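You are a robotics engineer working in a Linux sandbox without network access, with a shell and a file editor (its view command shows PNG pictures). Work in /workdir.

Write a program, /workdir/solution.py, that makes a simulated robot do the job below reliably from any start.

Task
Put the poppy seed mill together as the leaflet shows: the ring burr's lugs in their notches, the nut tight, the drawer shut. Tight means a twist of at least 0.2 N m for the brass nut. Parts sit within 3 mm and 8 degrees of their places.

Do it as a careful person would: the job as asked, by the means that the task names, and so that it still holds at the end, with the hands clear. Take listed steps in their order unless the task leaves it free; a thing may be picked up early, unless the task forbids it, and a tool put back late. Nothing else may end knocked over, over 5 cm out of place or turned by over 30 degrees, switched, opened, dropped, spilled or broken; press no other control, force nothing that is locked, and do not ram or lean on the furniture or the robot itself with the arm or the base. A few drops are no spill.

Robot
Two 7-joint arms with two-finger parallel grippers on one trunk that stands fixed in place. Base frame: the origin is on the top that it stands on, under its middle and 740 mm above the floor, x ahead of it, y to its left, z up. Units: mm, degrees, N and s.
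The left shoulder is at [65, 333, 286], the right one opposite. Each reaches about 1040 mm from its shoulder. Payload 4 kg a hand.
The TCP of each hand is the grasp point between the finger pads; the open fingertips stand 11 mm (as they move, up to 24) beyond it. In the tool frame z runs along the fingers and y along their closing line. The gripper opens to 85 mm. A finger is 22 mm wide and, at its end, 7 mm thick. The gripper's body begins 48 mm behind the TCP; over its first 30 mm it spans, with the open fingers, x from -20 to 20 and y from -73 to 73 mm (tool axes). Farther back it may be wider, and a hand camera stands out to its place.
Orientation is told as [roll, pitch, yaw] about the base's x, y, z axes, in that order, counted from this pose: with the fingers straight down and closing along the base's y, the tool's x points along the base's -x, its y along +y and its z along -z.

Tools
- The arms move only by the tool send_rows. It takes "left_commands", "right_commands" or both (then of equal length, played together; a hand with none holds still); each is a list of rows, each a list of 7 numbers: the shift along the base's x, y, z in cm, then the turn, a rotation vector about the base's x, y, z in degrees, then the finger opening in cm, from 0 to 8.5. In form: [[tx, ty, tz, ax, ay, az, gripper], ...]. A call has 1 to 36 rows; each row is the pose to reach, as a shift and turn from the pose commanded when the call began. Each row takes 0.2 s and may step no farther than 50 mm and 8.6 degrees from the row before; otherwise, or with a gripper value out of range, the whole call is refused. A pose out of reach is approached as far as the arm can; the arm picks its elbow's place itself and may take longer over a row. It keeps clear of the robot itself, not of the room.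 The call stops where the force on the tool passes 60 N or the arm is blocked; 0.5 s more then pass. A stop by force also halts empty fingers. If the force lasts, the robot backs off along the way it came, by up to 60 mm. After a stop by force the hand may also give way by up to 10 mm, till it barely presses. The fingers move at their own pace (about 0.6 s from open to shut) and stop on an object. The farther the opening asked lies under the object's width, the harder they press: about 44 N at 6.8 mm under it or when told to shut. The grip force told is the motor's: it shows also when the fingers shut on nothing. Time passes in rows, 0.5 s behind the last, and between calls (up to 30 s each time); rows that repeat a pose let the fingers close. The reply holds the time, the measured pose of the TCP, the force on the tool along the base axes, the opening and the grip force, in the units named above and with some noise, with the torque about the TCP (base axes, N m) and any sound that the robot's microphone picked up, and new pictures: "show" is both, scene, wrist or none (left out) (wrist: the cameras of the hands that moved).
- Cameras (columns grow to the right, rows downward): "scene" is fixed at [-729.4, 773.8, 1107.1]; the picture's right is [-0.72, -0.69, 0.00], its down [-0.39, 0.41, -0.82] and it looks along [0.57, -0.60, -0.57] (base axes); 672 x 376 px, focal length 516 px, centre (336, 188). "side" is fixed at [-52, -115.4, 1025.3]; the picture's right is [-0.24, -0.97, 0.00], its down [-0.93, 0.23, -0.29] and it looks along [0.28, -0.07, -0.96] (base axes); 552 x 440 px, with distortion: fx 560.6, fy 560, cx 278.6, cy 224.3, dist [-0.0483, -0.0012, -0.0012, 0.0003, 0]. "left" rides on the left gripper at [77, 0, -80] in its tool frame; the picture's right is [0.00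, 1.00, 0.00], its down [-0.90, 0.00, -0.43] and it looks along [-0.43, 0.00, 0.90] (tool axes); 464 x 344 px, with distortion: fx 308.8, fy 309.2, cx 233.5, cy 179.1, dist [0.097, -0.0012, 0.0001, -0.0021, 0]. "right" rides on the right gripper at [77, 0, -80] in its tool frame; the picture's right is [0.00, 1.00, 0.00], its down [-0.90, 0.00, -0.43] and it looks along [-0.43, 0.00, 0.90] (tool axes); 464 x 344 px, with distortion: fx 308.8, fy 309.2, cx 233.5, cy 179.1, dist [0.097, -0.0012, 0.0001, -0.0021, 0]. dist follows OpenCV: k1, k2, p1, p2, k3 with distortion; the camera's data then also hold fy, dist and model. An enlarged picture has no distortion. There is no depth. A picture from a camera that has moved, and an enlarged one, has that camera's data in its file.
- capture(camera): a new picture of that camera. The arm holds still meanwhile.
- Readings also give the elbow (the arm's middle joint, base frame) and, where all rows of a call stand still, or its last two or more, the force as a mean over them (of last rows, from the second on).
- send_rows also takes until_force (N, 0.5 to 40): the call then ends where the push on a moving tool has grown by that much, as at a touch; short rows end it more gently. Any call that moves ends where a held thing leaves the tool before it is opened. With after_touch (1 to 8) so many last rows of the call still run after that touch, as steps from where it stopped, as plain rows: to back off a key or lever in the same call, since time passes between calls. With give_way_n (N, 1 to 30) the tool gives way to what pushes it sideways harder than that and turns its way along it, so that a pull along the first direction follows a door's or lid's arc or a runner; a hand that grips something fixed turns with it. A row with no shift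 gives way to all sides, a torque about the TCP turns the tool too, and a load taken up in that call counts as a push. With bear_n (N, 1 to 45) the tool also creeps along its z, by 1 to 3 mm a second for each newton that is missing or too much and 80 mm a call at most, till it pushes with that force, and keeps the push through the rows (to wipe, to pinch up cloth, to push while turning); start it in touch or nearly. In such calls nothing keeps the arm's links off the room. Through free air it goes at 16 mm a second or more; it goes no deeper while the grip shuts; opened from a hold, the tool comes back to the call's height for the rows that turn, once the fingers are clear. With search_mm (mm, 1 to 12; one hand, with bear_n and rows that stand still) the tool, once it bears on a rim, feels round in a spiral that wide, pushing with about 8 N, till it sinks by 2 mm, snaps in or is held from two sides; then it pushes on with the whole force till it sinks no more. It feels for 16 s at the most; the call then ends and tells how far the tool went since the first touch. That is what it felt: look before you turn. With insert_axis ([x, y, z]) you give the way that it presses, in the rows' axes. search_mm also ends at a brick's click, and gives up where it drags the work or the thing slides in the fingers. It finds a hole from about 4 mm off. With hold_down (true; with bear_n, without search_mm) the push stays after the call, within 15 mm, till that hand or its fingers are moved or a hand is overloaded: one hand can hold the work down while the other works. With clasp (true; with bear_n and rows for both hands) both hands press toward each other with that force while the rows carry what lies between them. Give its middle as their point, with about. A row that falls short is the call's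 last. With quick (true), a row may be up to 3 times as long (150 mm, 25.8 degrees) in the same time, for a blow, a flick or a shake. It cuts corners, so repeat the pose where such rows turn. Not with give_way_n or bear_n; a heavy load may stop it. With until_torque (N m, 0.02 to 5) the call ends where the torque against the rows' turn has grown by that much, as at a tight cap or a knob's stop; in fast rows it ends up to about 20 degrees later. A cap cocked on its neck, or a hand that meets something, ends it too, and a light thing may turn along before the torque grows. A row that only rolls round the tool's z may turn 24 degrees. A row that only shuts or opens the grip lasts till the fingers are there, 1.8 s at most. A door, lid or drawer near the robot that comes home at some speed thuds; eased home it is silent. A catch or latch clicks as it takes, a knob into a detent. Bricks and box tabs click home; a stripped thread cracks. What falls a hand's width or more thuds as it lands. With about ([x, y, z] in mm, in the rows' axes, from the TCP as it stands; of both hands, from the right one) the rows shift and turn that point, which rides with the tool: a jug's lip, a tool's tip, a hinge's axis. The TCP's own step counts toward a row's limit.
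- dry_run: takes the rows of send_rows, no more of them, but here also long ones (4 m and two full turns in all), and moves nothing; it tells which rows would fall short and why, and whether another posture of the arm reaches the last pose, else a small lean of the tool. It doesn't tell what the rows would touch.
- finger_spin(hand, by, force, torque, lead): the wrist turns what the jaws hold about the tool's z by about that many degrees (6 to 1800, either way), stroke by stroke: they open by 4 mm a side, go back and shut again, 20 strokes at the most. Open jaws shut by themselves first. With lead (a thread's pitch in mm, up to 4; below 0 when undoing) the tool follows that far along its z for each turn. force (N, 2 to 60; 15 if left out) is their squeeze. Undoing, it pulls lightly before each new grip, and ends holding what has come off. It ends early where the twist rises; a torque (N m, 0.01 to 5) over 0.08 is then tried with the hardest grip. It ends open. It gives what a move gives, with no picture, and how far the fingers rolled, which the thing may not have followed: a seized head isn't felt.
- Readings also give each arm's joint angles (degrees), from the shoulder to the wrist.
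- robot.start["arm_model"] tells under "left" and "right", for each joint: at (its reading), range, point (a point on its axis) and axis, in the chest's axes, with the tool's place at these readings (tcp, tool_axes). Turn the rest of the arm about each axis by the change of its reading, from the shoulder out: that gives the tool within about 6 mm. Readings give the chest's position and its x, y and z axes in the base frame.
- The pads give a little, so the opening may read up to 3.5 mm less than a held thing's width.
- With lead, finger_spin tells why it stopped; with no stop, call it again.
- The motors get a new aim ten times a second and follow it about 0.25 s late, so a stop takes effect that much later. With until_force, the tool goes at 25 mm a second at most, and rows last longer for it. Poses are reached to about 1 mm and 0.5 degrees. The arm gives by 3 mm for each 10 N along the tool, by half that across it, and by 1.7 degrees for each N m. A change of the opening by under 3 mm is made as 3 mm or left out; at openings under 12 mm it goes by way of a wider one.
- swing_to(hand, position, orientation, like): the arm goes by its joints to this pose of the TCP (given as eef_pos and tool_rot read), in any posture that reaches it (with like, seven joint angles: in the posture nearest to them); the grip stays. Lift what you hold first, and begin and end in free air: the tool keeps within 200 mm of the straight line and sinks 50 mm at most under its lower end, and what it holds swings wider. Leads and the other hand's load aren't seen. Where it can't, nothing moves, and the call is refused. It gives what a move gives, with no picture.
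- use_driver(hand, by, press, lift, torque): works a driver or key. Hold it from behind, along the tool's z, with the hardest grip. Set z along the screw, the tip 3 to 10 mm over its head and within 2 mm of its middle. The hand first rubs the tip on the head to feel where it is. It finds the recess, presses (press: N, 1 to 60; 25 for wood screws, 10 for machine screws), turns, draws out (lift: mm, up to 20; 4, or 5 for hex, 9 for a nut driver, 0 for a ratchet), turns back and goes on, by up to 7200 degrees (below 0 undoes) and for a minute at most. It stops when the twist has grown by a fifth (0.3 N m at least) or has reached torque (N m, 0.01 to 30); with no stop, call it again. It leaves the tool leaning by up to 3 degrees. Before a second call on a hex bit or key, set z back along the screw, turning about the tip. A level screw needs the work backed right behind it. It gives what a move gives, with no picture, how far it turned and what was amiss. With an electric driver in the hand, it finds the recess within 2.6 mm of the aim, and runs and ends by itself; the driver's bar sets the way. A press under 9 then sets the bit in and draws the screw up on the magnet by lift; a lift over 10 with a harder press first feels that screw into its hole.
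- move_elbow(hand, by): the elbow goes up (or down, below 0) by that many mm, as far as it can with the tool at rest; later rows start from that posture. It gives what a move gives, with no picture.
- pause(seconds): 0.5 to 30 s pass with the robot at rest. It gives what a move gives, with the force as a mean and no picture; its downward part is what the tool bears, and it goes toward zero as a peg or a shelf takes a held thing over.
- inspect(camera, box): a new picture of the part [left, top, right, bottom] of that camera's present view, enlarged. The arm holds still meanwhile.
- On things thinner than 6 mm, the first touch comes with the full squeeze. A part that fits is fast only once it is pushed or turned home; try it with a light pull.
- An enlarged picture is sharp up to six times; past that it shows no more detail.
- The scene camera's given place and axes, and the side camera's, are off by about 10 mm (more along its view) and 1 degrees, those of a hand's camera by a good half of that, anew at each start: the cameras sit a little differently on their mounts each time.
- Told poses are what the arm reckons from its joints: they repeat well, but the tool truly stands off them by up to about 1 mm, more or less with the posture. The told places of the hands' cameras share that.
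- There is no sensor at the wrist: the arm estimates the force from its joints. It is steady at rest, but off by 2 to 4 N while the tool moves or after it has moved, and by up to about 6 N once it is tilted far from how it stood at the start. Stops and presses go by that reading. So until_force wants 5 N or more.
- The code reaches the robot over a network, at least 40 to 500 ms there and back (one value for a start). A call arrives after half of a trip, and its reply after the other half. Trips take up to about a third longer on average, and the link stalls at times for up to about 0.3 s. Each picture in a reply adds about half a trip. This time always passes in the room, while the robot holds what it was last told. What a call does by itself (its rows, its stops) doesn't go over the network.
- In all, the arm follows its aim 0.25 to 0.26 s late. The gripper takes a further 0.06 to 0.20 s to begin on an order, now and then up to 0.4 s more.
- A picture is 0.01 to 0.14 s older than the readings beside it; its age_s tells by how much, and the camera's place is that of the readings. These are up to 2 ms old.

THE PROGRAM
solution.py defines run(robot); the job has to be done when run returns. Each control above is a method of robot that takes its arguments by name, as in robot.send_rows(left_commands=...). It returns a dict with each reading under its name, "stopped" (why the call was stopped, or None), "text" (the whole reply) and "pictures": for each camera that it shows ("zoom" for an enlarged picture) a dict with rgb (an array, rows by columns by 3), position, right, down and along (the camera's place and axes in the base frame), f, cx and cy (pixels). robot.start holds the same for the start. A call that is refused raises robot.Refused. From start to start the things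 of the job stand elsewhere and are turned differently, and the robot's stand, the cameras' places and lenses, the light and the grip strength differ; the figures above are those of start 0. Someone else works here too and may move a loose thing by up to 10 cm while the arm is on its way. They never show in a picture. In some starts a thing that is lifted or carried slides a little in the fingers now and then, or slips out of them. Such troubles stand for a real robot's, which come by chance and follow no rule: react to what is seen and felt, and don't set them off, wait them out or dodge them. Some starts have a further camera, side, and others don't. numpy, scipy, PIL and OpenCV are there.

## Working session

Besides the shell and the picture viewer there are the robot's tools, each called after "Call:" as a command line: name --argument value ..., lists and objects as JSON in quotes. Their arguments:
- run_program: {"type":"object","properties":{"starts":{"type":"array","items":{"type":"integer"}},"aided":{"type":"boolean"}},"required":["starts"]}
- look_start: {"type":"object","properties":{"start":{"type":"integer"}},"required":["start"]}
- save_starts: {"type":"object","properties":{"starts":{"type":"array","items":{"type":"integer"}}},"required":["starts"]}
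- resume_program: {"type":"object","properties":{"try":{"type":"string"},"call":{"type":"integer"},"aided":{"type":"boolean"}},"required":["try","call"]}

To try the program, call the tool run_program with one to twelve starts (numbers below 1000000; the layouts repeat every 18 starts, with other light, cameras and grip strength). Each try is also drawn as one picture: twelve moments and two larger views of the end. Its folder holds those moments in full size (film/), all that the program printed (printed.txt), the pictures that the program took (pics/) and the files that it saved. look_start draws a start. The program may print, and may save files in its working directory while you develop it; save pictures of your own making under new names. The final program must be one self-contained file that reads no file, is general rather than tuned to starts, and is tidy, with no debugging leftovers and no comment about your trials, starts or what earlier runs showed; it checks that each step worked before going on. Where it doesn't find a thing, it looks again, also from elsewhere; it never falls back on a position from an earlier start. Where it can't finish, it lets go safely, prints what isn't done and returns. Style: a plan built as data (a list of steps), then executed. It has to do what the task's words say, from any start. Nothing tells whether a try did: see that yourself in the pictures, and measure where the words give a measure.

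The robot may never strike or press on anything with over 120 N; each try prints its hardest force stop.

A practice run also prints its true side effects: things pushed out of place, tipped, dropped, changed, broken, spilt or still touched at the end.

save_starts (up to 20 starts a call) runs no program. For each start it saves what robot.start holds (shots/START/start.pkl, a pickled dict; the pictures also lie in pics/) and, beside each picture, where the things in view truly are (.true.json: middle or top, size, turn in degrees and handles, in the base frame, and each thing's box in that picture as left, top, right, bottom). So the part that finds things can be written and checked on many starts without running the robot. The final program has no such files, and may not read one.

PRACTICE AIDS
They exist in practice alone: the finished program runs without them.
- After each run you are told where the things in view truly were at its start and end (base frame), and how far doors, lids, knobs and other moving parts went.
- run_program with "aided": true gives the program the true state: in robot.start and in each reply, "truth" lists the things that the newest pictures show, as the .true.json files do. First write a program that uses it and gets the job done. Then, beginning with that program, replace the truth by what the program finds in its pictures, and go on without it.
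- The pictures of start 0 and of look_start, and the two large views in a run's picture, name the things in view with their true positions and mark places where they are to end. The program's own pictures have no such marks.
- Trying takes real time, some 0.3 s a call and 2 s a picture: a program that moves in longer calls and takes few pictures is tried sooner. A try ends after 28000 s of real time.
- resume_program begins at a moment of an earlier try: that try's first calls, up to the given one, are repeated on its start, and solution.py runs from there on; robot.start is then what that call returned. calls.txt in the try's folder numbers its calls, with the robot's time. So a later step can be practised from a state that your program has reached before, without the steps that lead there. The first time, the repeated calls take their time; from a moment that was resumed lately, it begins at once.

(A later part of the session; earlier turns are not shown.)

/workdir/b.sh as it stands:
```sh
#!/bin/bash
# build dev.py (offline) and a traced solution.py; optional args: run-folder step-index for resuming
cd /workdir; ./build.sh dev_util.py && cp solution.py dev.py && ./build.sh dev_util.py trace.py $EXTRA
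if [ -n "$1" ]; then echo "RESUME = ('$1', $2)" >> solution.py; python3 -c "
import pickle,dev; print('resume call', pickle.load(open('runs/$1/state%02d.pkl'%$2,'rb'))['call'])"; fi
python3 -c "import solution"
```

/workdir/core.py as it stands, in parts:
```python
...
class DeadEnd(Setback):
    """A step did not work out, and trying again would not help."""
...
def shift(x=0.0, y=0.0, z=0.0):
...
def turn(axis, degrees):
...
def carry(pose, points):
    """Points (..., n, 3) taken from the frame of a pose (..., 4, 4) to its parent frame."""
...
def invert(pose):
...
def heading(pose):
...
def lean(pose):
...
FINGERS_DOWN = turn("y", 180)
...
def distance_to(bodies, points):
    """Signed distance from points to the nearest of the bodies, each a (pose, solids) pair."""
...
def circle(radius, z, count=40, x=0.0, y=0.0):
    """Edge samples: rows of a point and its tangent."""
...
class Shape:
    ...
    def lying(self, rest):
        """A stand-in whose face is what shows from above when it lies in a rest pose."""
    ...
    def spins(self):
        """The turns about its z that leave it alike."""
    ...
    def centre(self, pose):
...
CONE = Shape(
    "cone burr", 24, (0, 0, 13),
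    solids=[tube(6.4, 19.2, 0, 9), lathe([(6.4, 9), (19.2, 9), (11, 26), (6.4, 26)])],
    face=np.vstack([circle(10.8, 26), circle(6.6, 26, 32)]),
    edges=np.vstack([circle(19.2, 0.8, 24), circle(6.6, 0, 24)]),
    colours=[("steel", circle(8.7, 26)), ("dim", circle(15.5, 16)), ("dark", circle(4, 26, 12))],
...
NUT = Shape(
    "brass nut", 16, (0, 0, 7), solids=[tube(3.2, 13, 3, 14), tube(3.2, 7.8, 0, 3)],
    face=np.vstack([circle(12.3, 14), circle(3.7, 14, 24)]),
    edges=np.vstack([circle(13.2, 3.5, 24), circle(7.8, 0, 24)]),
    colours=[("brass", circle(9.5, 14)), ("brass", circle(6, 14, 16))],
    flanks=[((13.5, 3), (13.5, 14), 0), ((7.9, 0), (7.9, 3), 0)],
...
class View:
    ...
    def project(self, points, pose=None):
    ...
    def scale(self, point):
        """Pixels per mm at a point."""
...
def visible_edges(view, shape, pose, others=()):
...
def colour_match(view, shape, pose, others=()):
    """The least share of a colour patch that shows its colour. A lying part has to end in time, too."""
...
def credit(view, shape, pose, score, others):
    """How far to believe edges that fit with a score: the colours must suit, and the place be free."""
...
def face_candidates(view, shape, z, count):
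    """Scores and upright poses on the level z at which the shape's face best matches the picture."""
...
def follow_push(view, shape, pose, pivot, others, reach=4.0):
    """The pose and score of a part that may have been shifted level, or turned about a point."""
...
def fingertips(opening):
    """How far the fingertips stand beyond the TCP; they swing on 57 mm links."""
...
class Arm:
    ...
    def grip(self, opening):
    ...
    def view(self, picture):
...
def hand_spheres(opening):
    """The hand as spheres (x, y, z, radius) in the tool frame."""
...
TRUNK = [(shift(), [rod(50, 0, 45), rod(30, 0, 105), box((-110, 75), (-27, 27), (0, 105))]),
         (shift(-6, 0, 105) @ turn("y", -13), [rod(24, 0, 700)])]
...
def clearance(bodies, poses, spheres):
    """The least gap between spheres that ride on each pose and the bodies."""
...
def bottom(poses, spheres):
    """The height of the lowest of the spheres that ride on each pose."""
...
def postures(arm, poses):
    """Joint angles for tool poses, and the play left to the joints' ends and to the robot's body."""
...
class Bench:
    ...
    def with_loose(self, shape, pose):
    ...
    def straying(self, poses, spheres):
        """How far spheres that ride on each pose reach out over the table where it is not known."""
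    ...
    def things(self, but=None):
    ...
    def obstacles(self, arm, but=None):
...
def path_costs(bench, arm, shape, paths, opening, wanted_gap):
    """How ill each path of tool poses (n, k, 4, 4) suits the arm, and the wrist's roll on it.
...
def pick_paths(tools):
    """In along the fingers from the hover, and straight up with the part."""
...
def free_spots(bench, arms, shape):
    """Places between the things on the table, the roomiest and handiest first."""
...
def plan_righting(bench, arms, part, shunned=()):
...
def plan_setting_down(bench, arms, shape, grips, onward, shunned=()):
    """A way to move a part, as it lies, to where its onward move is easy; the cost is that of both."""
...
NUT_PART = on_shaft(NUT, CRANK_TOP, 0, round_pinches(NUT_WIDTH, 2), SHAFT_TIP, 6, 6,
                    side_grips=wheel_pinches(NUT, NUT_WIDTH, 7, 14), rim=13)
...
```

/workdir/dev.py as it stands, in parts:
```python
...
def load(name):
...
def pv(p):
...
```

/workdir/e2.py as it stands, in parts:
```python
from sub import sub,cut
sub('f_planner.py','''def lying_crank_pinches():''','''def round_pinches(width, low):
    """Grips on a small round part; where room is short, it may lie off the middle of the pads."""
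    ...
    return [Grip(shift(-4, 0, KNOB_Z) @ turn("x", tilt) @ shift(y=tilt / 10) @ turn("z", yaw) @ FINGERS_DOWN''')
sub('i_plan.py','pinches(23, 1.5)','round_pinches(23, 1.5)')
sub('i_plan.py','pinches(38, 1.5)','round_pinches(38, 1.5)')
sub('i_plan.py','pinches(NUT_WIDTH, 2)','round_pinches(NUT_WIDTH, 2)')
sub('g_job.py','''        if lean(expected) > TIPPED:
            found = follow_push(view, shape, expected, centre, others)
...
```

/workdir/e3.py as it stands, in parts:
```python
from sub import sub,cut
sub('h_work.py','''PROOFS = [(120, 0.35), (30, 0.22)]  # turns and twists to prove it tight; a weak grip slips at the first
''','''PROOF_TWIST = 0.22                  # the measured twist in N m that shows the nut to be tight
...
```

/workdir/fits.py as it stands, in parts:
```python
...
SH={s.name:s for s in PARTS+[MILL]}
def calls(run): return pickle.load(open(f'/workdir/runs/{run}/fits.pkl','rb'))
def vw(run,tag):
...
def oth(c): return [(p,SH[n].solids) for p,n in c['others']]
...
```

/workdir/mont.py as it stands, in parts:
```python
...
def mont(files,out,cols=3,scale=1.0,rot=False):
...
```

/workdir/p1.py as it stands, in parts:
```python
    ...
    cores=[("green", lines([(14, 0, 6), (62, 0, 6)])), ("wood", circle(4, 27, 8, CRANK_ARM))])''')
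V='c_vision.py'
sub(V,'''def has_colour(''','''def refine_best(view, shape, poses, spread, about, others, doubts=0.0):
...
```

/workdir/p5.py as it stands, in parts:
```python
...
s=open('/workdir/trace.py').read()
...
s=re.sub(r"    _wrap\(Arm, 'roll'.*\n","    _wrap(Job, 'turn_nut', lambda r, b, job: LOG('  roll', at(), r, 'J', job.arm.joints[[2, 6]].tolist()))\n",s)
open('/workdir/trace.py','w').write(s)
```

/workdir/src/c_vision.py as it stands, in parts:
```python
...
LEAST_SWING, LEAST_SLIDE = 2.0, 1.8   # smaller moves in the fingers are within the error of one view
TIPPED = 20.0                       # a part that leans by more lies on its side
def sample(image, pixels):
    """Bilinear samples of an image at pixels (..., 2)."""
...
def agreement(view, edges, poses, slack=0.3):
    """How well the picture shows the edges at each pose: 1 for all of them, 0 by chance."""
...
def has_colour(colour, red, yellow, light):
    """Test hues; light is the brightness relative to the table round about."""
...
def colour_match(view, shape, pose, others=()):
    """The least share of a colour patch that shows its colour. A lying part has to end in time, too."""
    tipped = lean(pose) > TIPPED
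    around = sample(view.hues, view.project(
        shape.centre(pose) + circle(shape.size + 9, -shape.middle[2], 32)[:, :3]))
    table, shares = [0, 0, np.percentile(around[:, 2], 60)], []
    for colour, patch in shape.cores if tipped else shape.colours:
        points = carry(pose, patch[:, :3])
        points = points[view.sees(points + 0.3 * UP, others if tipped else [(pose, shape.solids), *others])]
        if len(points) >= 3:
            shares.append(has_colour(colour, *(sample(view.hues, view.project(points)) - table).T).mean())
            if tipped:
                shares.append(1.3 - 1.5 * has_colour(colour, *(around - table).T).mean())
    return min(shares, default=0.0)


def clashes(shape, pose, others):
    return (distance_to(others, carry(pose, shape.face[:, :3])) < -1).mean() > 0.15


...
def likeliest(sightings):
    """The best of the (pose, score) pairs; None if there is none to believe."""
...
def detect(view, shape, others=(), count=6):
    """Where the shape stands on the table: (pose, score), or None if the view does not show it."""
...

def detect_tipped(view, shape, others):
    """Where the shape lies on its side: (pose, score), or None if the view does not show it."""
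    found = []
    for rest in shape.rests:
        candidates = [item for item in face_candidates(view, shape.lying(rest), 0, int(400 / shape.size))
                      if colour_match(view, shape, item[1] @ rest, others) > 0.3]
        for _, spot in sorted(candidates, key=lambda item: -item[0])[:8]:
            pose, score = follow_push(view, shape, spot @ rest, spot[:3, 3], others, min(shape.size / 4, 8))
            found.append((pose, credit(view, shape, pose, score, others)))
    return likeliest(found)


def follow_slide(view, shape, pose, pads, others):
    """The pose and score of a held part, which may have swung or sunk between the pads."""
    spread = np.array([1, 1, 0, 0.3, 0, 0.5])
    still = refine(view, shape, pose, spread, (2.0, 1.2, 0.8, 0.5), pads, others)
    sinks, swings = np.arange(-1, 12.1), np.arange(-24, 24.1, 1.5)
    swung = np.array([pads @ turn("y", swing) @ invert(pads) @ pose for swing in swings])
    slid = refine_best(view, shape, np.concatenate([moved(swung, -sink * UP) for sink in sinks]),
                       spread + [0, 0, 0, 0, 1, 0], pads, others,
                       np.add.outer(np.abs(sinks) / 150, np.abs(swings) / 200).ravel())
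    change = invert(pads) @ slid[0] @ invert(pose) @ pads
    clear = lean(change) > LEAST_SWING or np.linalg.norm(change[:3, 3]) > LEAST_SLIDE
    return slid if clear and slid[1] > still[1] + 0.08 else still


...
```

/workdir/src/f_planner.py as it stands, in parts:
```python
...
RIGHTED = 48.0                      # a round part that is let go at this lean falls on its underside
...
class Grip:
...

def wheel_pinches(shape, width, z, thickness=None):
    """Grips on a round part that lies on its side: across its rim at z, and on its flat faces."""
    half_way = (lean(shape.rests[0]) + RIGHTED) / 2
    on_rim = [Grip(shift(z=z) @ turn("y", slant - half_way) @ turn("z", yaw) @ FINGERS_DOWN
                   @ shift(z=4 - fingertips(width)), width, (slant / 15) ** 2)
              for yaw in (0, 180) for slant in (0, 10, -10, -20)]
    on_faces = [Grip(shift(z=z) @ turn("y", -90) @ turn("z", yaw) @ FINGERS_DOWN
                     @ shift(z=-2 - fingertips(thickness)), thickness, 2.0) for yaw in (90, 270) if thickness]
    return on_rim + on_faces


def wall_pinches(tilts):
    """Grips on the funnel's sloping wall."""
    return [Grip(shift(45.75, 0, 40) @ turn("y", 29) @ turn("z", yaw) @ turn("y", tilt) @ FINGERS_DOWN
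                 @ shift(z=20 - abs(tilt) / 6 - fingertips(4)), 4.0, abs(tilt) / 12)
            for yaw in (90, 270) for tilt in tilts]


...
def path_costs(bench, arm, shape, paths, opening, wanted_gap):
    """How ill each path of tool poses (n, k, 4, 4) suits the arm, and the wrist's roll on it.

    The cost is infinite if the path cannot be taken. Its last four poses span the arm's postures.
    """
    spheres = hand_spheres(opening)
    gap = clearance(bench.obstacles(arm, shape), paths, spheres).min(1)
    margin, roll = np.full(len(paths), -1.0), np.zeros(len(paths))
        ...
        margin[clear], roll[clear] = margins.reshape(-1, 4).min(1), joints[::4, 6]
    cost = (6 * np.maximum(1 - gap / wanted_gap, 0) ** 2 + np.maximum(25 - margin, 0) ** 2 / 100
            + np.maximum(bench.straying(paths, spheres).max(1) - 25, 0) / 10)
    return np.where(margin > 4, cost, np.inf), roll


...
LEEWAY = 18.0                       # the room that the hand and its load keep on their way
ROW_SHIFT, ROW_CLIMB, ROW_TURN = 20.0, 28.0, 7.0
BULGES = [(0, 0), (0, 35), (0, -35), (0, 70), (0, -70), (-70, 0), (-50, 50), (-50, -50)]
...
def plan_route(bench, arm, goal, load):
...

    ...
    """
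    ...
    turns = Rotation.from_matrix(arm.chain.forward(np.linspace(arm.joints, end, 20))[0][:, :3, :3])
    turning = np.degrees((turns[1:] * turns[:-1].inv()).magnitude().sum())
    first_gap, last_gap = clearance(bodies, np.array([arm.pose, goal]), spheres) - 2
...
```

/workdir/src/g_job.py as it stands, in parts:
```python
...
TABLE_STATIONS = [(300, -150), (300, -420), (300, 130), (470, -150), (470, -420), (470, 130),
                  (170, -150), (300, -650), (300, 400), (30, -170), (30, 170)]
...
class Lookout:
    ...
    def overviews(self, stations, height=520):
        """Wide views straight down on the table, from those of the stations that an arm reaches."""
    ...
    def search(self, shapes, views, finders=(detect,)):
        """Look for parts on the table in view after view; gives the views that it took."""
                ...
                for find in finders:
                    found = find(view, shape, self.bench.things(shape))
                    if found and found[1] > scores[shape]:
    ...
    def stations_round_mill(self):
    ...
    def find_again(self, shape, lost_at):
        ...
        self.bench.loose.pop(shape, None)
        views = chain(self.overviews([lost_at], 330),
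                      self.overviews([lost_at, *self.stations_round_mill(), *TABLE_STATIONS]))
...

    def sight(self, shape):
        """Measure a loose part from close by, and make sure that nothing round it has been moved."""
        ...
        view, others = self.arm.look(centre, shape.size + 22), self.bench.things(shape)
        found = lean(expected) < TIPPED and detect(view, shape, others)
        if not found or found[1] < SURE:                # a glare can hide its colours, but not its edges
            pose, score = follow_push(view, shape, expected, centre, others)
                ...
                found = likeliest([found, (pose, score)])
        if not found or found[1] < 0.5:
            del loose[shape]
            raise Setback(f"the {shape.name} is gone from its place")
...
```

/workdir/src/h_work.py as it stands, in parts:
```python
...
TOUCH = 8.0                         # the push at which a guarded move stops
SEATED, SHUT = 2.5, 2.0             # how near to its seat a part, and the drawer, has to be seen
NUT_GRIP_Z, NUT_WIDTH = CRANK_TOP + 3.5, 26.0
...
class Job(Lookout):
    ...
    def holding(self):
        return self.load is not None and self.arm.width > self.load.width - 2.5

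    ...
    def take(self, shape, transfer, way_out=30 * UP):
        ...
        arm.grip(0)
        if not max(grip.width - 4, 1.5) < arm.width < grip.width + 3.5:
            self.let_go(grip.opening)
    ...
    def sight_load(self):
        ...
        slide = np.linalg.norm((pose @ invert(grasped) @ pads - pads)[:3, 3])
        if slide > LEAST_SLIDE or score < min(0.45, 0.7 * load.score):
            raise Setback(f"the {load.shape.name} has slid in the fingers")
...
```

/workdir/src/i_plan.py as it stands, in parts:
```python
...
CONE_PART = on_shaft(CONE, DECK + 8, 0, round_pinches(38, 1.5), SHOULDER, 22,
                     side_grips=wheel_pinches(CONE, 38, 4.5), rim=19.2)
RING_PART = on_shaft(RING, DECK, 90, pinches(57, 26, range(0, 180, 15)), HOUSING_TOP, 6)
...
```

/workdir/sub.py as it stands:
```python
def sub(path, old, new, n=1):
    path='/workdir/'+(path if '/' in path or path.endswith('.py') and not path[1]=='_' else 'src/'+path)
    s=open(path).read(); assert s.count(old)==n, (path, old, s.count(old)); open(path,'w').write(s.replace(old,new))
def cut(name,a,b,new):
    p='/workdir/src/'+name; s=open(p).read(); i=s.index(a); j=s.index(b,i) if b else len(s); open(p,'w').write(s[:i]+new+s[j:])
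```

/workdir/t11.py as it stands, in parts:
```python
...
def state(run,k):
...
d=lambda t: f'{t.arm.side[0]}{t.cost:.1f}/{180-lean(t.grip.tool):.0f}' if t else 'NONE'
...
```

```bash
cd /workdir && cat > t25.py <<'E'
from t11 import *
from fits import calls
b,arms=state('041_start407',10)
c=[c for c in calls('041_start407') if c['fn']=='detect_tipped'][-1]
b.loose[NUT]=c['result'][0]
print(pv(invert(b.mill)@b.loose[NUT]), {s.name:pv(p)[:2] for s,p in b.loose.items()})
print('spots',[pv(s)[:2] for s in free_spots(b,arms,NUT)])
for arm in arms:
  for g in NUT_PART.side_grips:
    picks=b.loose[NUT]@NUT.spins@g.tool; paths=pick_paths(picks); sp=hand_spheres(g.opening)
    gap=clearance(b.obstacles(arm,NUT),paths,sp).min(1); bo=bottom(paths,sp).min(1)
    cost,_=path_costs(b,arm,NUT,paths,g.opening,14)
    ok=bo>.5
    print(arm.side,g.width,round(g.cost,1),'best gap',gap[ok].max().round(1) if ok.any() else None,'n',ok.sum(),'cost',cost.min().round(1))
def righting(pose): return plan_righting(b.with_loose(NUT,pose),arms,NUT_PART)
print(d(righting(b.loose[NUT])), d(plan_setting_down(b,arms,NUT,NUT_PART.side_grips,righting)))
E
python3 t25.py; python3 fits.py 041_start407 3 0.6 059 060 062
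```

```text
[-67.56, 42.37, 13.3, -97.44, 90.0, 0.0] {'seed drawer': [216.01, -266.67], 'brass nut': [352.28, -402.23]}
spots [[340.0, -235.0], [415.0, -220.0], [340.0, -310.0], [415.0, -295.0]]
right 26.0 0.0 best gap -7.4 n 3 cost inf
right 26.0 0.4 best gap -8.4 n 1 cost inf
right 26.0 0.4 best gap -7.8 n 3 cost inf
right 26.0 1.8 best gap -8.3 n 3 cost inf
right 26.0 0.0 best gap -7.4 n 3 cost inf
right 26.0 0.4 best gap -8.4 n 1 cost inf
right 26.0 0.4 best gap -7.8 n 3 cost inf
right 26.0 1.8 best gap -8.3 n 3 cost inf
right 14 2.0 best gap 8.5 n 8 cost inf
right 14 2.0 best gap 8.5 n 8 cost inf
left 26.0 0.0 best gap -7.4 n 3 cost inf
left 26.0 0.4 best gap -8.4 n 1 cost inf
left 26.0 0.4 best gap -7.8 n 3 cost inf
left 26.0 1.8 best gap -8.3 n 3 cost inf
left 26.0 0.0 best gap -7.4 n 3 cost inf
left 26.0 0.4 best gap -8.4 n 1 cost inf
left 26.0 0.4 best gap -7.8 n 3 cost inf
left 26.0 1.8 best gap -8.3 n 3 cost inf
left 14 2.0 best gap 8.5 n 8 cost inf
left 14 2.0 best gap 8.5 n 8 cost inf
NONE NONE<sys>:0: UserWarning: Gimbal lock detected. Setting third angle to zero since it is not possible to uniquely determine all angles.
```

View /workdir/v/a.png

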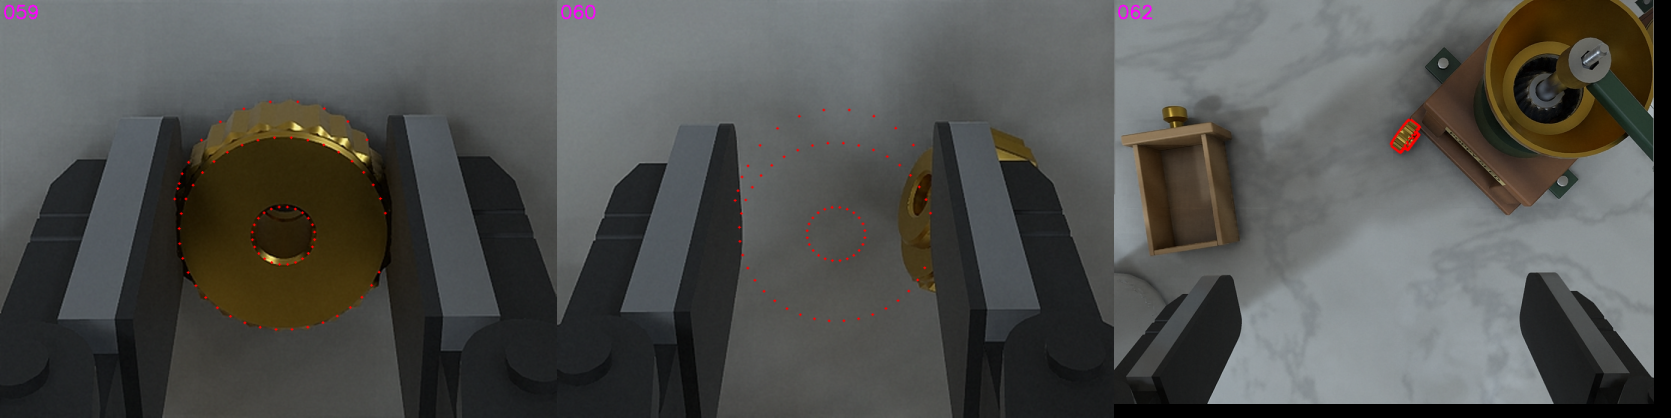

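```bash
cd /workdir && cat >> t25.py <<'E'
arm=arms[0]
for g in NUT_PART.side_grips[-2:]:
    picks=b.loose[NUT]@NUT.spins@g.tool; paths=pick_paths(picks); sp=hand_spheres(g.opening)
    gaps=clearance(b.obstacles(arm,NUT),paths,sp); bo=bottom(paths,sp).min(1)
    for i in np.flatnonzero(bo>.5):
        j,m=postures(arm,paths[i,-4:])
        print(picks[i,:3,2].round(2),picks[i,:3,0].round(1),gaps[i].round(0),m.round(0),j[0].round(0))
print(arm.chain.limits)
E
python3 t25.py 2>&1 | tail -25
```

```text
left 14 2.0 best gap 8.5 n 8 cost inf
NONE NONE
[-0. -0. -1.] [ 1.   0.1 -0. ] [-1.  0. -3. -1. 12. -9.  6. 88. 88.] [11. 16. 29. 29.] [-13.  30.   0. 134.  -0.  16.  20.]
[-0.26 -0.03 -0.97] [ 1.   0.1 -0.3] [-18. -10. -12. -10.   9. -15.  -4.  78.  87.] [26. 33. 41. 40.] [ -8.  37.   0. 119.   6.  39.  10.]
[-0.5  -0.07 -0.87] [ 0.9  0.1 -0.5] [-16. -14. -15. -13.   5. -21.  -8.  72.  86.] [41. 44. 24. 27.] [ -6.  46.   0. 104.   8.  59.   8.]
[-0.7  -0.09 -0.71] [ 0.7  0.1 -0.7] [-24. -18. -17. -13.   1. -26. -13.  73.  87.] [39. 26.  7. 13.] [-4. 57.  0. 89.  8. 78.  6.]
[ 0.86  0.11 -0.5 ] [0.5 0.1 0.9] [5. 4. 9. 9. 9. 9. 5. 5. 9.] [-19. -20. -14. -18.] [ -89.   99.    0.  164. -119.   81.  -93.]
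[ 0.7   0.09 -0.71] [0.7 0.1 0.7] [22. 14. 11. 25. 18. 11.  7.  7. 30.] [-99. -99.  -8.  -7.] [ -60.   86.    0.  170. -139.   97. -114.]
[ 0.5   0.07 -0.87] [0.9 0.1 0.5] [18. 31.  8. 22. 17.  8. 44. 44. 73.] [-18. -18.   2.   5.] [ -35.   45.    0.  163. -155.   53. -157.]
[ 0.26  0.03 -0.97] [1.  0.1 0.3] [11. 19.  6.  9. 14.  6. 23. 93. 91.] [-3. -1. 15. 17.] [ -21.   30.    0.  148. -148.   13.  176.]
[ 0.  0. -1.] [-1.  -0.1 -0. ] [-1.  0. -3. -1. 12. -5.  6. 88. 88.] [11. 15. 15. 15.] [ -13.   30.    0.  134.   -0.   16. -160.]
[-0.26 -0.03 -0.97] [-1.  -0.1  0.3] [-18. -10. -12. -10.   9. -15.  -4.  78.  87.] [5. 7. 9. 9.] [  -8.   37.    0.  119.    6.   39. -170.]
[-0.5  -0.07 -0.87] [-0.9 -0.1  0.5] [-16. -14. -15. -13.   5. -21.  -8.  72.  86.] [3. 4. 6. 6.] [  -6.   46.    0.  104.    8.   59. -172.]
[-0.7  -0.09 -0.71] [-0.7 -0.1  0.7] [-24. -18. -17. -13.   1. -26. -13.  73.  87.] [1. 3. 5. 5.] [  -4.   57.    0.   89.    8.   78. -174.]
[-0.86 -0.11 -0.5 ] [-0.5 -0.1  0.9] [-30. -40. -16. -16.  -3. -38. -52.  76.  84.] [  1.   3. -10.   0.] [  -3.   69.    0.   74.    9.   96. -174.]
[ 0.7   0.09 -0.71] [-0.7 -0.1 -0.7] [22. 14. 11. 25. 18. 11.  7.  7. 30.] [-99. -99.  -8.  -7.] [ -60.   86.    0.  170. -139.   97.   66.]
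[ 0.5   0.07 -0.87] [-0.9 -0.1 -0.5] [18. 31.  8. 22. 17.  8. 44. 44. 73.] [-18. -18.   2.   5.] [ -35.   45.    0.  163. -155.   53.   23.]
[ 0.26  0.03 -0.97] [-1.  -0.1 -0.3] [11. 19.  6.  9. 14.  6. 23. 93. 91.] [-3. -1. 15. 17.] [ -21.   30.    0.  148. -148.   13.   -4.]
[[-175.  175.]
 [-126.  126.]
 [-175.  175.]
 [   2.  145.]
 [-175.  175.]
 [-117.  117.]
 [-175.  175.]]
```

```bash
cd /workdir && cat > t26.py <<'E'
from fits import *
run='041_start399'
C=[c for c in calls(run) if c['fn']=='detect_tipped']
true=[c for c in C if c['view'][:3]=='036'][0]['result'][0]
ims=[]
for c in C:
    if c['view'][:3] not in ('025','026','027','028','031','033'): continue
    v=vw(run,c['view']); o=oth(c)
    p,s=follow_push(v,CONE,true,CONE.centre(true),o)
    cand=face_candidates(v,CONE.lying(CONE.rests[0]),0,16)
    near=[(round(sc,2),round(heading(q))) for sc,q in cand if np.linalg.norm(q[:2,3]-CONE.centre(true)[:2])<25]
    print(c['view'],np.round(pv(p),1),round(s,2),round(colour_match(v,CONE,p,o),2),round(credit(v,CONE,p,s,o),2),near)
    im=np.clip(v.rgb,0,255).astype(np.uint8)[:,:,::-1]; m=v.project(CONE.centre(true)[None])[0]; r=int(32*v.scale(CONE.centre(true)))
    x0,y0=int(m[0])-r,int(m[1])-r; k=400/(2*r)
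    im=cv2.resize(cv2.convertScaleAbs(im[max(y0,0):y0+2*r,max(x0,0):x0+2*r],alpha=1.8),(400,400),interpolation=cv2.INTER_CUBIC)
    for u,w in v.project(carry(p,visible_edges(v,CONE,p,o)[:,:3])): cv2.circle(im,(int((u+.5-x0)*k),int((w+.5-y0)*k)),2,(0,0,255),-1)
    ims.append(im)
mont(ims,'v/a.png',3,1)
E
python3 t26.py
```

```text
025_r [ 369.9 -406.7   21.2  180.    64.2  -61.4] 0.59 0.44 0.0 [(0.38, 48), (0.26, 108), (0.26, 72), (0.4, -132), (0.37, -120)]
026_r [ 369.9 -406.8   21.2 -180.    64.2  -63. ] 0.5 1.0 0.5 [(0.4, 48), (0.42, -132), (0.41, -120)]
027_r [ 371.6 -407.8   21.2  180.    64.2  -61.5] 0.53 0.62 0.33 [(0.32, 60), (0.39, -132), (0.35, -120)]
028_r [ 371.3 -404.9   21.2  180.    64.2  -60.8] 0.52 1.0 0.52 [(0.41, 108), (0.41, 120), (0.38, -120)]
031_r [ 370.  -408.    21.2  180.    64.2  -60.4] 0.69 0.56 0.39 [(0.4, 36), (0.39, -132), (0.33, 180), (0.34, -120), (0.33, -84)]
033_r [ 370.7 -404.4   21.2  180.    64.2  -63.1] 0.61 1.0 0.61 [(0.35, 0), (0.54, 120), (0.42, -120), (0.3, -60)]
```

View /workdir/v/a.png

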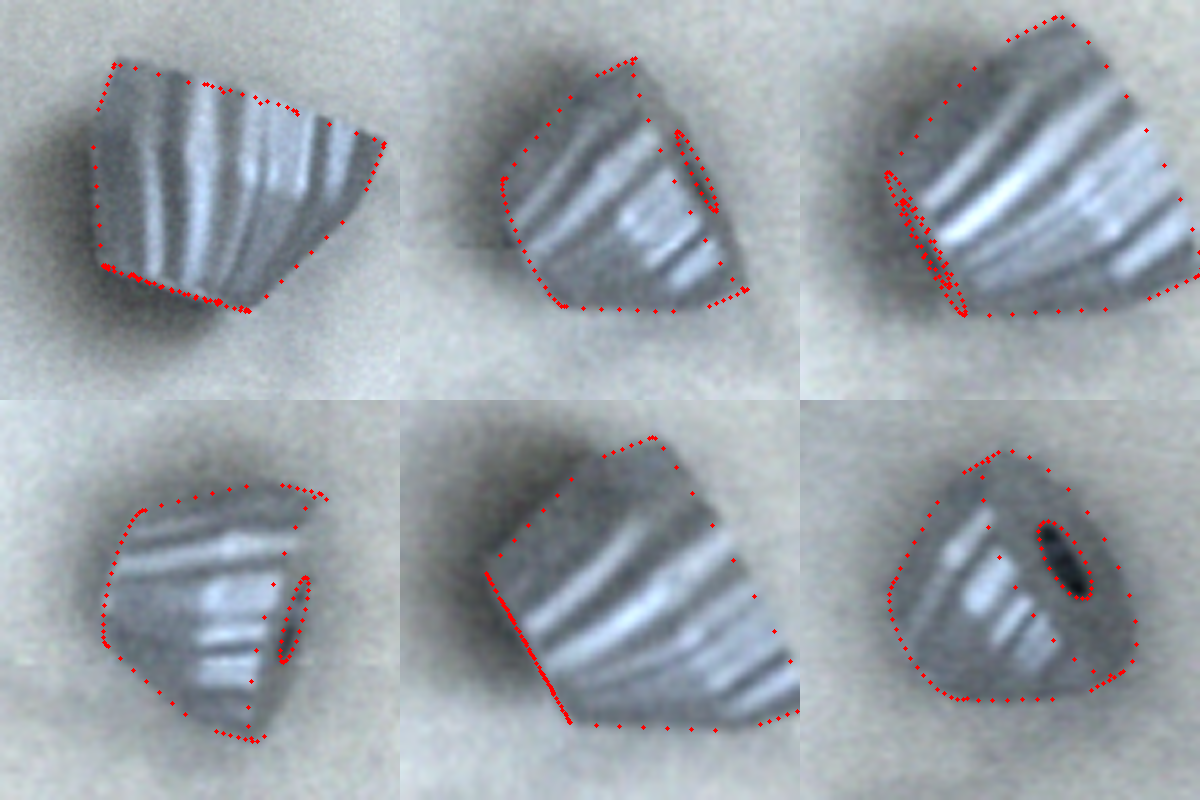

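```bash
cd /workdir && cp -r src src_041 && cat > ed.py <<'E'
from sub import sub,cut
sub('c_vision.py','''            shares.append(has_colour(colour, *(sample(view.hues, view.project(points)) - table).T).mean())
            if tipped:
                shares.append(1.3 - 1.5 * has_colour(colour, *(around - table).T).mean())
    return min(shares, default=0.0)
''','''            share = has_colour(colour, *(sample(view.hues, view.project(points)) - table).T).mean()
            shares += [1.5 * share, 1.3 - 1.5 * has_colour(colour, *(around - table).T).mean(), 1] if tipped else [share]
    return min(shares, default=0.0)
''')
cut('c_vision.py','def detect_tipped','def follow_slide','''def detect_tipped(view, shape, others):
    """Where the shape lies on its side: (pose, score), or None if the view does not show it."""
    steps = np.array([shift(x, y) for x in np.arange(-7.5, 8, 1.5) for y in np.arange(-7.5, 8, 1.5)])

    def best_near(pose):
        scores = agreement(view, visible_edges(view, shape, pose, others), steps @ pose, 0.8)
        return steps[scores.argmax()] @ pose, scores.max()

    found = []
    for rest in shape.rests:
        candidates = [item for item in face_candidates(view, shape.lying(rest), 0, int(400 / shape.size))
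                      if colour_match(view, shape, item[1] @ rest, others) > 0.3]
        spots = []
        for _, spot in sorted(candidates, key=lambda item: -item[0]):
            if len(spots) < 6 and all(np.linalg.norm((spot - other)[:2, 3]) > 5 for other in spots):
                spots.append(spot)
                near = likeliest(best_near(spot @ turn("z", yaw) @ rest) for yaw in range(0, 360, 12))
                if near:
                    pose, score = follow_push(view, shape, near[0], shape.centre(near[0]), others, 2)
                    found.append((pose, credit(view, shape, pose, score, others)))
    return likeliest(found)


''')
E
python3 ed.py && ./b.sh && cat > t23.py <<'E'
from fits import *
import glob,time
from multiprocessing import Pool
def one(a):
    run,c=a; t=time.time()
    v=vw(run,c['view']); sh=SH[c['shape']]; r=detect_tipped(v,sh,oth(c)+TRUNK); o=c['result']
    f=lambda x: x and (sh.centre(x[0])[:2].round().tolist(), round(np.degrees(np.arctan2(x[0][1,2],x[0][0,2]))), round(float(x[1]),2))
    return (f'{run} {c["view"]} {c["shape"]} old {f(o)} new {f(r)} {time.time()-t:.1f}s') if o or r else None
jobs=[(d.split('/')[1],c) for d in sorted(glob.glob('runs/0[3-9]*/fits.pkl')) for c in calls(d.split('/')[1]) if c['fn']=='detect_tipped']
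for l in Pool(2).map(one,jobs):
    if l: print(l)
E
OMP_NUM_THREADS=1 python3 t23.py 2>&1 | tail -60
```

```text
Still running in the background as job /tmp/bash_jobs.1000/b936d70733c7 (pid 10908).
```

```bash
cat /tmp/bash_jobs.1000/b936d70733c7/stdout | cut -c1-150; cd /workdir; python3 -c "
from fits import *
import glob
print(sum(c['fn']=='detect_tipped' for d in glob.glob('runs/0[3-9]*/fits.pkl') for c in calls(d.split('/')[1])))"
```

```text
039_start385 050_r cone burr old ([290.0, -181.0], -77, 0.7) new ([286.0, -176.0], -180, 0.67) 11.3s
039_start385 051_r cone burr old ([698.0, -193.0], -169, 0.49) new ([285.0, -175.0], -178, 0.79) 11.2s
039_start385 052_r cone burr old ([403.0, -306.0], -34, 0.46) new ([398.0, -307.0], -11, 0.41) 8.6s
039_start385 053_r cone burr old ([430.0, 89.0], 23, 0.54) new ([561.0, 298.0], 2, 0.43) 9.2s
039_start385 054_r cone burr old ([287.0, -176.0], -177, 0.55) new ([286.0, -175.0], -178, 0.65) 8.7s
039_start385 055_r cone burr old ([501.0, -457.0], -175, 0.53) new ([492.0, -463.0], -177, 0.44) 10.3s
039_start385 056_l cone burr old ([390.0, 67.0], -94, 0.62) new ([391.0, 76.0], 102, 0.44) 6.2s
039_start385 057_l cone burr old ([-107.0, 45.0], 98, 0.52) new ([287.0, -173.0], 179, 0.65) 10.2s
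039_start385 058_l cone burr old ([-104.0, -41.0], -108, 0.53) new None 7.6s
039_start385 061_l cone burr old ([287.0, -175.0], -178, 0.56) new ([287.0, -175.0], -177, 0.77) 9.6s
039_start385 062_l cone burr old ([291.0, -176.0], -61, 0.6) new ([287.0, -174.0], -179, 0.76) 11.6s
039_start385 063_l cone burr old ([395.0, -285.0], 99, 0.57) new ([287.0, -174.0], 180, 0.67) 11.6s
039_start385 064_l cone burr old ([290.0, -171.0], 74, 0.62) new ([286.0, -174.0], -179, 0.8) 16.4s
039_start385 065_l cone burr old ([290.0, -181.0], -54, 0.54) new ([286.0, -174.0], -179, 0.68) 11.6s
039_start385 066_l cone burr old ([394.0, -284.0], 92, 0.48) new ([287.0, -175.0], -62, 0.58) 12.0s
039_start385 067_l cone burr old ([291.0, -171.0], 71, 0.6) new ([287.0, -175.0], -178, 0.79) 17.5s
039_start385 068_l cone burr old ([632.0, 37.0], 176, 0.6) new ([287.0, -175.0], 178, 0.63) 11.4s
039_start385 069_l cone burr old ([290.0, -176.0], -64, 0.64) new ([287.0, -174.0], -177, 0.75) 10.5s
039_start385 070_r cone burr old ([418.0, -218.0], -96, 0.52) new ([286.0, -175.0], -179, 0.71) 11.3s
039_start385 071_r cone burr old ([290.0, -182.0], -77, 0.7) new ([286.0, -175.0], 179, 0.68) 12.4s
039_start385 072_r cone burr old ([698.0, -194.0], -170, 0.5) new ([286.0, -175.0], 180, 0.78) 10.7s
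039_start385 073_r cone burr old ([397.0, -301.0], 111, 0.38) new ([402.0, -305.0], -6, 0.48) 11.4s
039_start385 074_r cone burr old ([700.0, -188.0], -173, 0.58) new ([560.0, 298.0], 4, 0.45) 11.4s
039_start385 075_r cone burr old ([287.0, -176.0], -177, 0.54) new ([286.0, -176.0], -178, 0.66) 11.7s
039_start385 076_r cone burr old ([501.0, -469.0], -176, 0.45) new ([491.0, -463.0], -178, 0.46) 11.0s
039_start385 077_l cone burr old ([392.0, 66.0], -89, 0.56) new ([390.0, 76.0], 121, 0.28) 6.0s
039_start385 078_l cone burr old ([-107.0, 44.0], 111, 0.54) new ([287.0, -174.0], -180, 0.65) 12.6s
039_start385 079_l cone burr old ([-106.0, -40.0], -116, 0.51) new None 11.0s
039_start385 082_r cone burr old ([291.0, -172.0], 74, 0.65) new ([286.0, -175.0], -178, 0.81) 11.7s
039_start385 083_r cone burr old ([291.0, -177.0], -65, 0.63) new ([286.0, -175.0], -178, 0.81) 13.2s
039_start385 084_r cone burr old ([395.0, -286.0], 97, 0.56) new ([286.0, -175.0], -179, 0.67) 13.4s
039_start385 085_r cone burr old ([290.0, -172.0], 71, 0.71) new ([286.0, -175.0], -179, 0.81) 11.8s
040_start385 000_l cone burr old ([286.0, -176.0], 169, 0.73) new ([286.0, -176.0], 169, 0.73) 10.2s
040_start385 005_l cone burr old ([310.0, -164.0], 169, 0.41) new ([315.0, -162.0], 57, 0.49) 10.0s
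041_start399 025_r cone burr old ([364.0, -393.0], -119, 0.37) new ([368.0, -395.0], 119, 0.47) 10.9s
041_start399 026_r cone burr old ([365.0, -394.0], -124, 0.41) new ([384.0, -19.0], 135, 0.54) 10.8s
041_start399 027_r cone burr old ([364.0, -399.0], -104, 0.4) new ([216.0, -323.0], 77, 0.45) 9.3s
041_start399 028_r cone burr old ([366.0, -395.0], 119, 0.53) new ([366.0, -395.0], 118, 0.52) 14.0s
041_start399 029_r cone burr old ([217.0, -325.0], 92, 0.32) new ([214.0, -324.0], 82, 0.46) 10.0s
041_start399 030_r cone burr old ([364.0, -395.0], 118, 0.51) new ([364.0, -395.0], 118, 0.51) 12.0s
041_start399 031_r cone burr old ([364.0, -393.0], -127, 0.38) new ([364.0, -398.0], 119, 0.65) 9.9s
041_start399 032_r cone burr old ([365.0, -393.0], -121, 0.36) new ([365.0, -392.0], -121, 0.47) 9.5s
041_start399 033_r cone burr old ([365.0, -394.0], 117, 0.62) new ([365.0, -394.0], 119, 0.61) 11.2s
041_start399 034_r cone burr old None new ([504.0, -136.0], 168, 0.45) 10.4s
041_start399 035_r cone burr old ([393.0, -17.0], 47, 0.37) new ([427.0, -341.0], 27, 0.33) 12.8s
041_start399 036_r cone burr old ([364.0, -395.0], 120, 0.67) new ([364.0, -395.0], 122, 0.66) 10.0s
041_start399 037_r cone burr old None new ([564.0, 390.0], -125, 0.55) 9.2s
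041_start399 038_r cone burr old ([428.0, -343.0], 176, 0.45) new ([367.0, -397.0], 116, 0.46) 11.9s
041_start399 039_r cone burr old ([365.0, -394.0], 121, 0.66) new ([365.0, -394.0], 120, 0.65) 12.1s
041_start399 041_l cone burr old ([-110.0, 47.0], 129, 0.54) new ([210.0, -324.0], 141, 0.5) 13.1s
041_start399 042_l cone burr old ([-103.0, -32.0], 58, 0.7) new ([217.0, 306.0], -170, 0.47) 13.8s
041_start401 056_r crank old ([353.0, -239.0], -119, 0.65) new ([353.0, -239.0], -119, 0.65) 6.3s
041_start401 057_r crank old ([353.0, -238.0], -118, 0.74) new ([353.0, -238.0], -118, 0.72) 10.8s
041_start406 073_r crank old ([349.0, -244.0], -100, 0.66) new ([349.0, -244.0], -100, 0.65) 7.6s
041_start406 074_l crank old ([348.0, -244.0], -101, 0.73) new ([348.0, -244.0], -101, 0.73) 10.3s
041_start406 084_r crank old ([352.0, -244.0], -101, 0.67) new ([352.0, -244.0], -101, 0.67) 8.9s
041_start406 085_r crank old ([352.0, -243.0], -100, 0.62) new ([352.0, -243.0], -100, 0.61) 10.8s
041_start406 087_r crank old ([352.0, -243.0], -100, 0.64) new ([352.0, -243.0], -100, 0.64) 10.7s
041_start406 088_l crank old ([351.0, -244.0], -100, 0.75) new ([351.0, -244.0], -100, 0.75) 14.7s
041_start407 062_r brass nut old ([351.0, -395.0], 98, 0.71) new ([351.0, -395.0], 98, 0.71) 10.5s
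227
```

```bash
cd /workdir && cat > ed.py <<'E'
from sub import sub,cut
sub('c_vision.py','''            share = has_colour(colour, *(sample(view.hues, view.project(points)) - table).T).mean()
            shares += [1.5 * share, 1.3 - 1.5 * has_colour(colour, *(around - table).T).mean(), 1] if tipped else [share]
''','''            share = has_colour(colour, *(sample(view.hues, view.project(points)) - table).T).mean()
            if tipped:
                share = min(1.5 * share, 1.3 - 1.5 * has_colour(colour, *(around - table).T).mean(), 1)
            shares.append(share)
''')
sub('c_vision.py','''    return (distance_to(others, carry(pose, shape.face[:, :3])) < -1).mean() > 0.15
''','''    """Tell whether the place is taken by one of the others."""
    return ((distance_to(others, carry(pose, shape.face[:, :3])) < -1).mean() > 0.15
            or any(np.linalg.norm(shape.centre(pose)[:2] - other[:2, 3]) < 11 for other, _ in others))
''')
sub('g_job.py','''found = find(view, shape, self.bench.things(shape))''','''found = find(view, shape, self.bench.things(shape) + TRUNK)''')
cut('g_job.py','''        views = chain(self.overviews([lost_at], 330),''','''    def sight(self, shape):''','''        near = chain(self.overviews([lost_at], 330), self.overviews([lost_at, *self.stations_round_mill()]))
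        for views in (near, self.overviews(TABLE_STATIONS)):
            self.search([shape], views, (detect, detect_tipped))
            if shape in self.bench.loose:
                return
        raise DeadEnd(f"the {shape.name} is not in sight")

''')
sub('g_job.py','''        found = lean(expected) < TIPPED and detect(view, shape, others)
''','''        find, least = (detect, 0.5) if lean(expected) < TIPPED else (detect_tipped, 0.4)
        found = find(view, shape, others)
''')
sub('g_job.py','''        if not found or found[1] < 0.5:
            del loose''','''        if not found or found[1] < least:
            del loose''')
sub('h_work.py','''self.arm.width > self.load.width - 2.5''','''self.arm.width > EMPTY''')
sub('h_work.py','''max(grip.width - 4, 1.5)''','''max(grip.width - 4, EMPTY)''')
sub('h_work.py','''SEATED, SHUT =''','''EMPTY = 1.5                         # fingers that shut closer than this hold nothing
SEATED, SHUT =''')
sub('h_work.py','''        if slide > LEAST_SLIDE or score < min(0.45, 0.7 * load.score):''','''        if slide > LEAST_SLIDE or arm.width < load.width - 2.5 or score < min(0.45, 0.7 * load.score):''')
sub('f_planner.py','''ROW_SHIFT, ROW_CLIMB, ROW_TURN = 20.0, 28.0, 7.0''','''ROW_SHIFT, ROW_CLIMB, ROW_TURN = 20.0, 28.0, 6.2''')
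sub('f_planner.py','''np.degrees((turns[1:] * turns[:-1].inv()).magnitude().sum())''','''np.degrees((turns[1:] * turns[:-1].inv()).magnitude().max()) * (len(turns) - 1)''')
cut('f_planner.py','def wheel_pinches','def wall_pinches','''def wheel_pinches(shape, width, z, thickness):
    """Grips on a round part that lies on its side: across its rim at z, and on its flat faces."""
    half_way = (lean(shape.rests[0]) + RIGHTED) / 2
    on_rim = [Grip(shift(z=z) @ turn("y", slant - half_way) @ turn("z", yaw) @ FINGERS_DOWN
                   @ shift(z=4 - fingertips(width)), width, (slant / 15) ** 2)
              for yaw in (0, 180) for slant in (0, 10, -10, -20)]
    on_faces = [Grip(shift(z=thickness / 2) @ turn("z", spin) @ turn("y", -90) @ turn("z", yaw) @ FINGERS_DOWN
                     @ shift(aside, 0, -2 - fingertips(thickness)), thickness, 2 + abs(aside) / 4)
                for spin in (0, 7.5) for yaw in (90, 270) for aside in (0, 9, -9)]
    return on_rim + on_faces


''')
sub('i_plan.py','wheel_pinches(CONE, 38, 4.5)','wheel_pinches(CONE, 38, 4.5, 26)')
E
python3 ed.py && ./b.sh && python3 t25.py 2>&1 | head -46 | grep -v 'cost inf'
```

```text
<sys>:0: UserWarning: Gimbal lock detected. Setting third angle to zero since it is not possible to uniquely determine all angles.
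[-67.56, 42.37, 13.3, -97.44, 90.0, 0.0] {'seed drawer': [216.01, -266.67], 'brass nut': [352.28, -402.23]}
spots [[340.0, -235.0], [415.0, -220.0], [340.0, -310.0], [415.0, -295.0]]
NONE NONE
[-0.13 -0.02 -0.99] [-1.  -0.1  0.1] [ -6.  -1.  -3.   0.  16. -10.   5.  87.  93.] [ 9. 10. 12. 12.] [ -11.   32.    0.  128.    5.   27. -166.]
[-0.38 -0.05 -0.92] [-0.9 -0.1  0.4] [-18. -12. -12.  -9.  12. -14.  -6.  77.  91.] [4. 5. 7. 8.] [  -7.   40.    0.  113.    7.   49. -171.]
```

```bash
cd /workdir && cat > t25.py <<'E'
from t11 import *
from fits import calls
import warnings; warnings.simplefilter('ignore')
b,arms=state('041_start407',10)
st=pickle.load(open('runs/041_start407/state10.pkl','rb')); print({h:c[1] for h,c in st['cams'].items()})
c=[c for c in calls('041_start407') if c['fn']=='detect_tipped'][-1]
b.loose[NUT]=c['result'][0]
for arm in arms:
  rows=[]
  for g in NUT_PART.side_grips[8:]:
    picks=b.loose[NUT]@NUT.spins@g.tool; paths=pick_paths(picks); sp=hand_spheres(g.opening)
    gaps=clearance(b.obstacles(arm,NUT),paths,sp); bo=bottom(paths,sp).min(1)
    for i in np.flatnonzero(bo>.5):
        j,m=postures(arm,paths[i,-4:])
        rows.append((min(gaps[i].min(),m.min()),g.cost,picks[i,:3,2].round(2),picks[i,:3,0].round(1),gaps[i].round(0),m.round(0),j[0].round(0)))
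  for r in sorted(rows,key=lambda r:-r[0])[:6]: print(arm.side,*r[1:])
E
python3 t25.py
```

```text
{'left': True, 'right': True}
right 4.25 [ 0.13  0.02 -0.99] [-1.  -0.1 -0.1] [11. 14. 13. 11. 19.  2. 18. 93. 94.] [ 2.  6. 21. 22.] [-17.  29.   0. 143. -56.   4. -99.]
right 2.0 [ 0.13  0.02 -0.99] [1.  0.1 0.1] [ 5.  8.  5.  4. 13.  2. 13. 94. 90.] [ 4.  7. 22. 23.] [-16.  29.   0. 141. -41.   5.  64.]
right 2.0 [ 0.13  0.02 -0.99] [-1.  -0.1 -0.1] [ 5.  8.  5.  4. 13.  1. 13. 94. 90.] [ 4.  7. 22. 21.] [ -16.   29.    0.  141.  -41.    5. -115.]
right 4.25 [ 0.13  0.02 -0.99] [1.  0.1 0.1] [11. 14. 13. 11. 19. -0. 18. 93. 94.] [ 2.  6. 21. 22.] [-17.  29.   0. 143. -56.   4.  80.]
right 4.25 [ 0.26  0.03 -0.97] [1.  0.1 0.3] [ 3. 12. -2.  2.  9. -2. 17. 93. 87.] [-2.  0. 16. 18.] [ -20.   29.    0.  147. -144.   12.  171.]
right 4.25 [ 0.26  0.03 -0.97] [-1.  -0.1 -0.3] [ 3. 12. -2.  2.  9. -2. 17. 93. 87.] [-2.  0. 16. 18.] [ -20.   29.    0.  147. -144.   12.   -9.]
left 2.0 [-0. -0. -1.] [ 1.   0.1 -0. ] [-1.  0. -3. -1. 12. -9.  6. 88. 88.] [-99. -99. -99. -99.] [  68.  144.    0.   34.    0. -155.  -76.]
left 2.0 [-0.26 -0.03 -0.97] [ 1.   0.1 -0.3] [-18. -10. -12. -10.   9. -15.  -4.  78.  87.] [-99. -99. -99. -99.] [  61.  140.    0.    5. -180.  153.  114.]
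left 2.0 [-0.5  -0.07 -0.87] [ 0.9  0.1 -0.5] [-16. -14. -15. -13.   5. -21.  -8.  72.  86.] [-99. -99. -99. -99.] [  57.  149.    0.   34. -168.  145.  132.]
left 2.0 [-0.7  -0.09 -0.71] [ 0.7  0.1 -0.7] [-24. -18. -17. -13.   1. -26. -13.  73.  87.] [-99. -99. -99. -99.] [  56.  142.    0.   62. -158.  143.  150.]
left 2.0 [ 0.86  0.11 -0.5 ] [0.5 0.1 0.9] [5. 4. 9. 9. 9. 9. 5. 5. 9.] [-99. -99. -99. -99.] [ 90. 112.   0.   5.  63. 106. -75.]
left 2.0 [ 0.7   0.09 -0.71] [0.7 0.1 0.7] [22. 14. 11. 25. 18. 11.  7.  7. 30.] [-99. -99. -99. -99.] [ 86. 103.   0.   5.  47. 105. -78.]
```

```bash
cd /workdir && cat > ed.py <<'E'
from sub import sub,cut
sub('f_planner.py','''    cost = (6 * np.maximum(1 - gap / wanted_gap, 0) ** 2 + np.maximum(25 - margin, 0) ** 2 / 100
            + np.maximum(bench.straying(paths, spheres).max(1) - 25, 0) / 10)
    return np.where(margin > 4, cost, np.inf), roll''','''    cost = (6 * np.maximum(1 - gap / wanted_gap, 0) ** 2 + np.maximum(25 - margin, 0) ** 2 / 100
            + 3 * np.maximum(4 - margin, 0) + np.maximum(bench.straying(paths, spheres).max(1) - 25, 0) / 10)
    return np.where(margin > 1.5, cost, np.inf), roll''')
E
python3 ed.py && ./b.sh 041_start407 10 && cat >> t25.py <<'E'
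def righting(pose): return plan_righting(b.with_loose(NUT,pose),arms,NUT_PART)
print(d(righting(b.loose[NUT])), d(plan_setting_down(b,arms,NUT,NUT_PART.side_grips,righting)))
E
python3 t25.py | tail -1; sed -n 248,256p runs/041_start407/calls.txt | cut -c1-120
```

```text
resume call 237
r11.4/90 r12.0/90
248 515.9 s inspect
249 517.8 s send_rows
250 517.9 s inspect
251 518.6 s send_rows
252 520.9 s send_rows
253 522.5 s send_rows
254 537.2 s swing_to
255 537.3 s inspect
256 540.8 s swing_to
```

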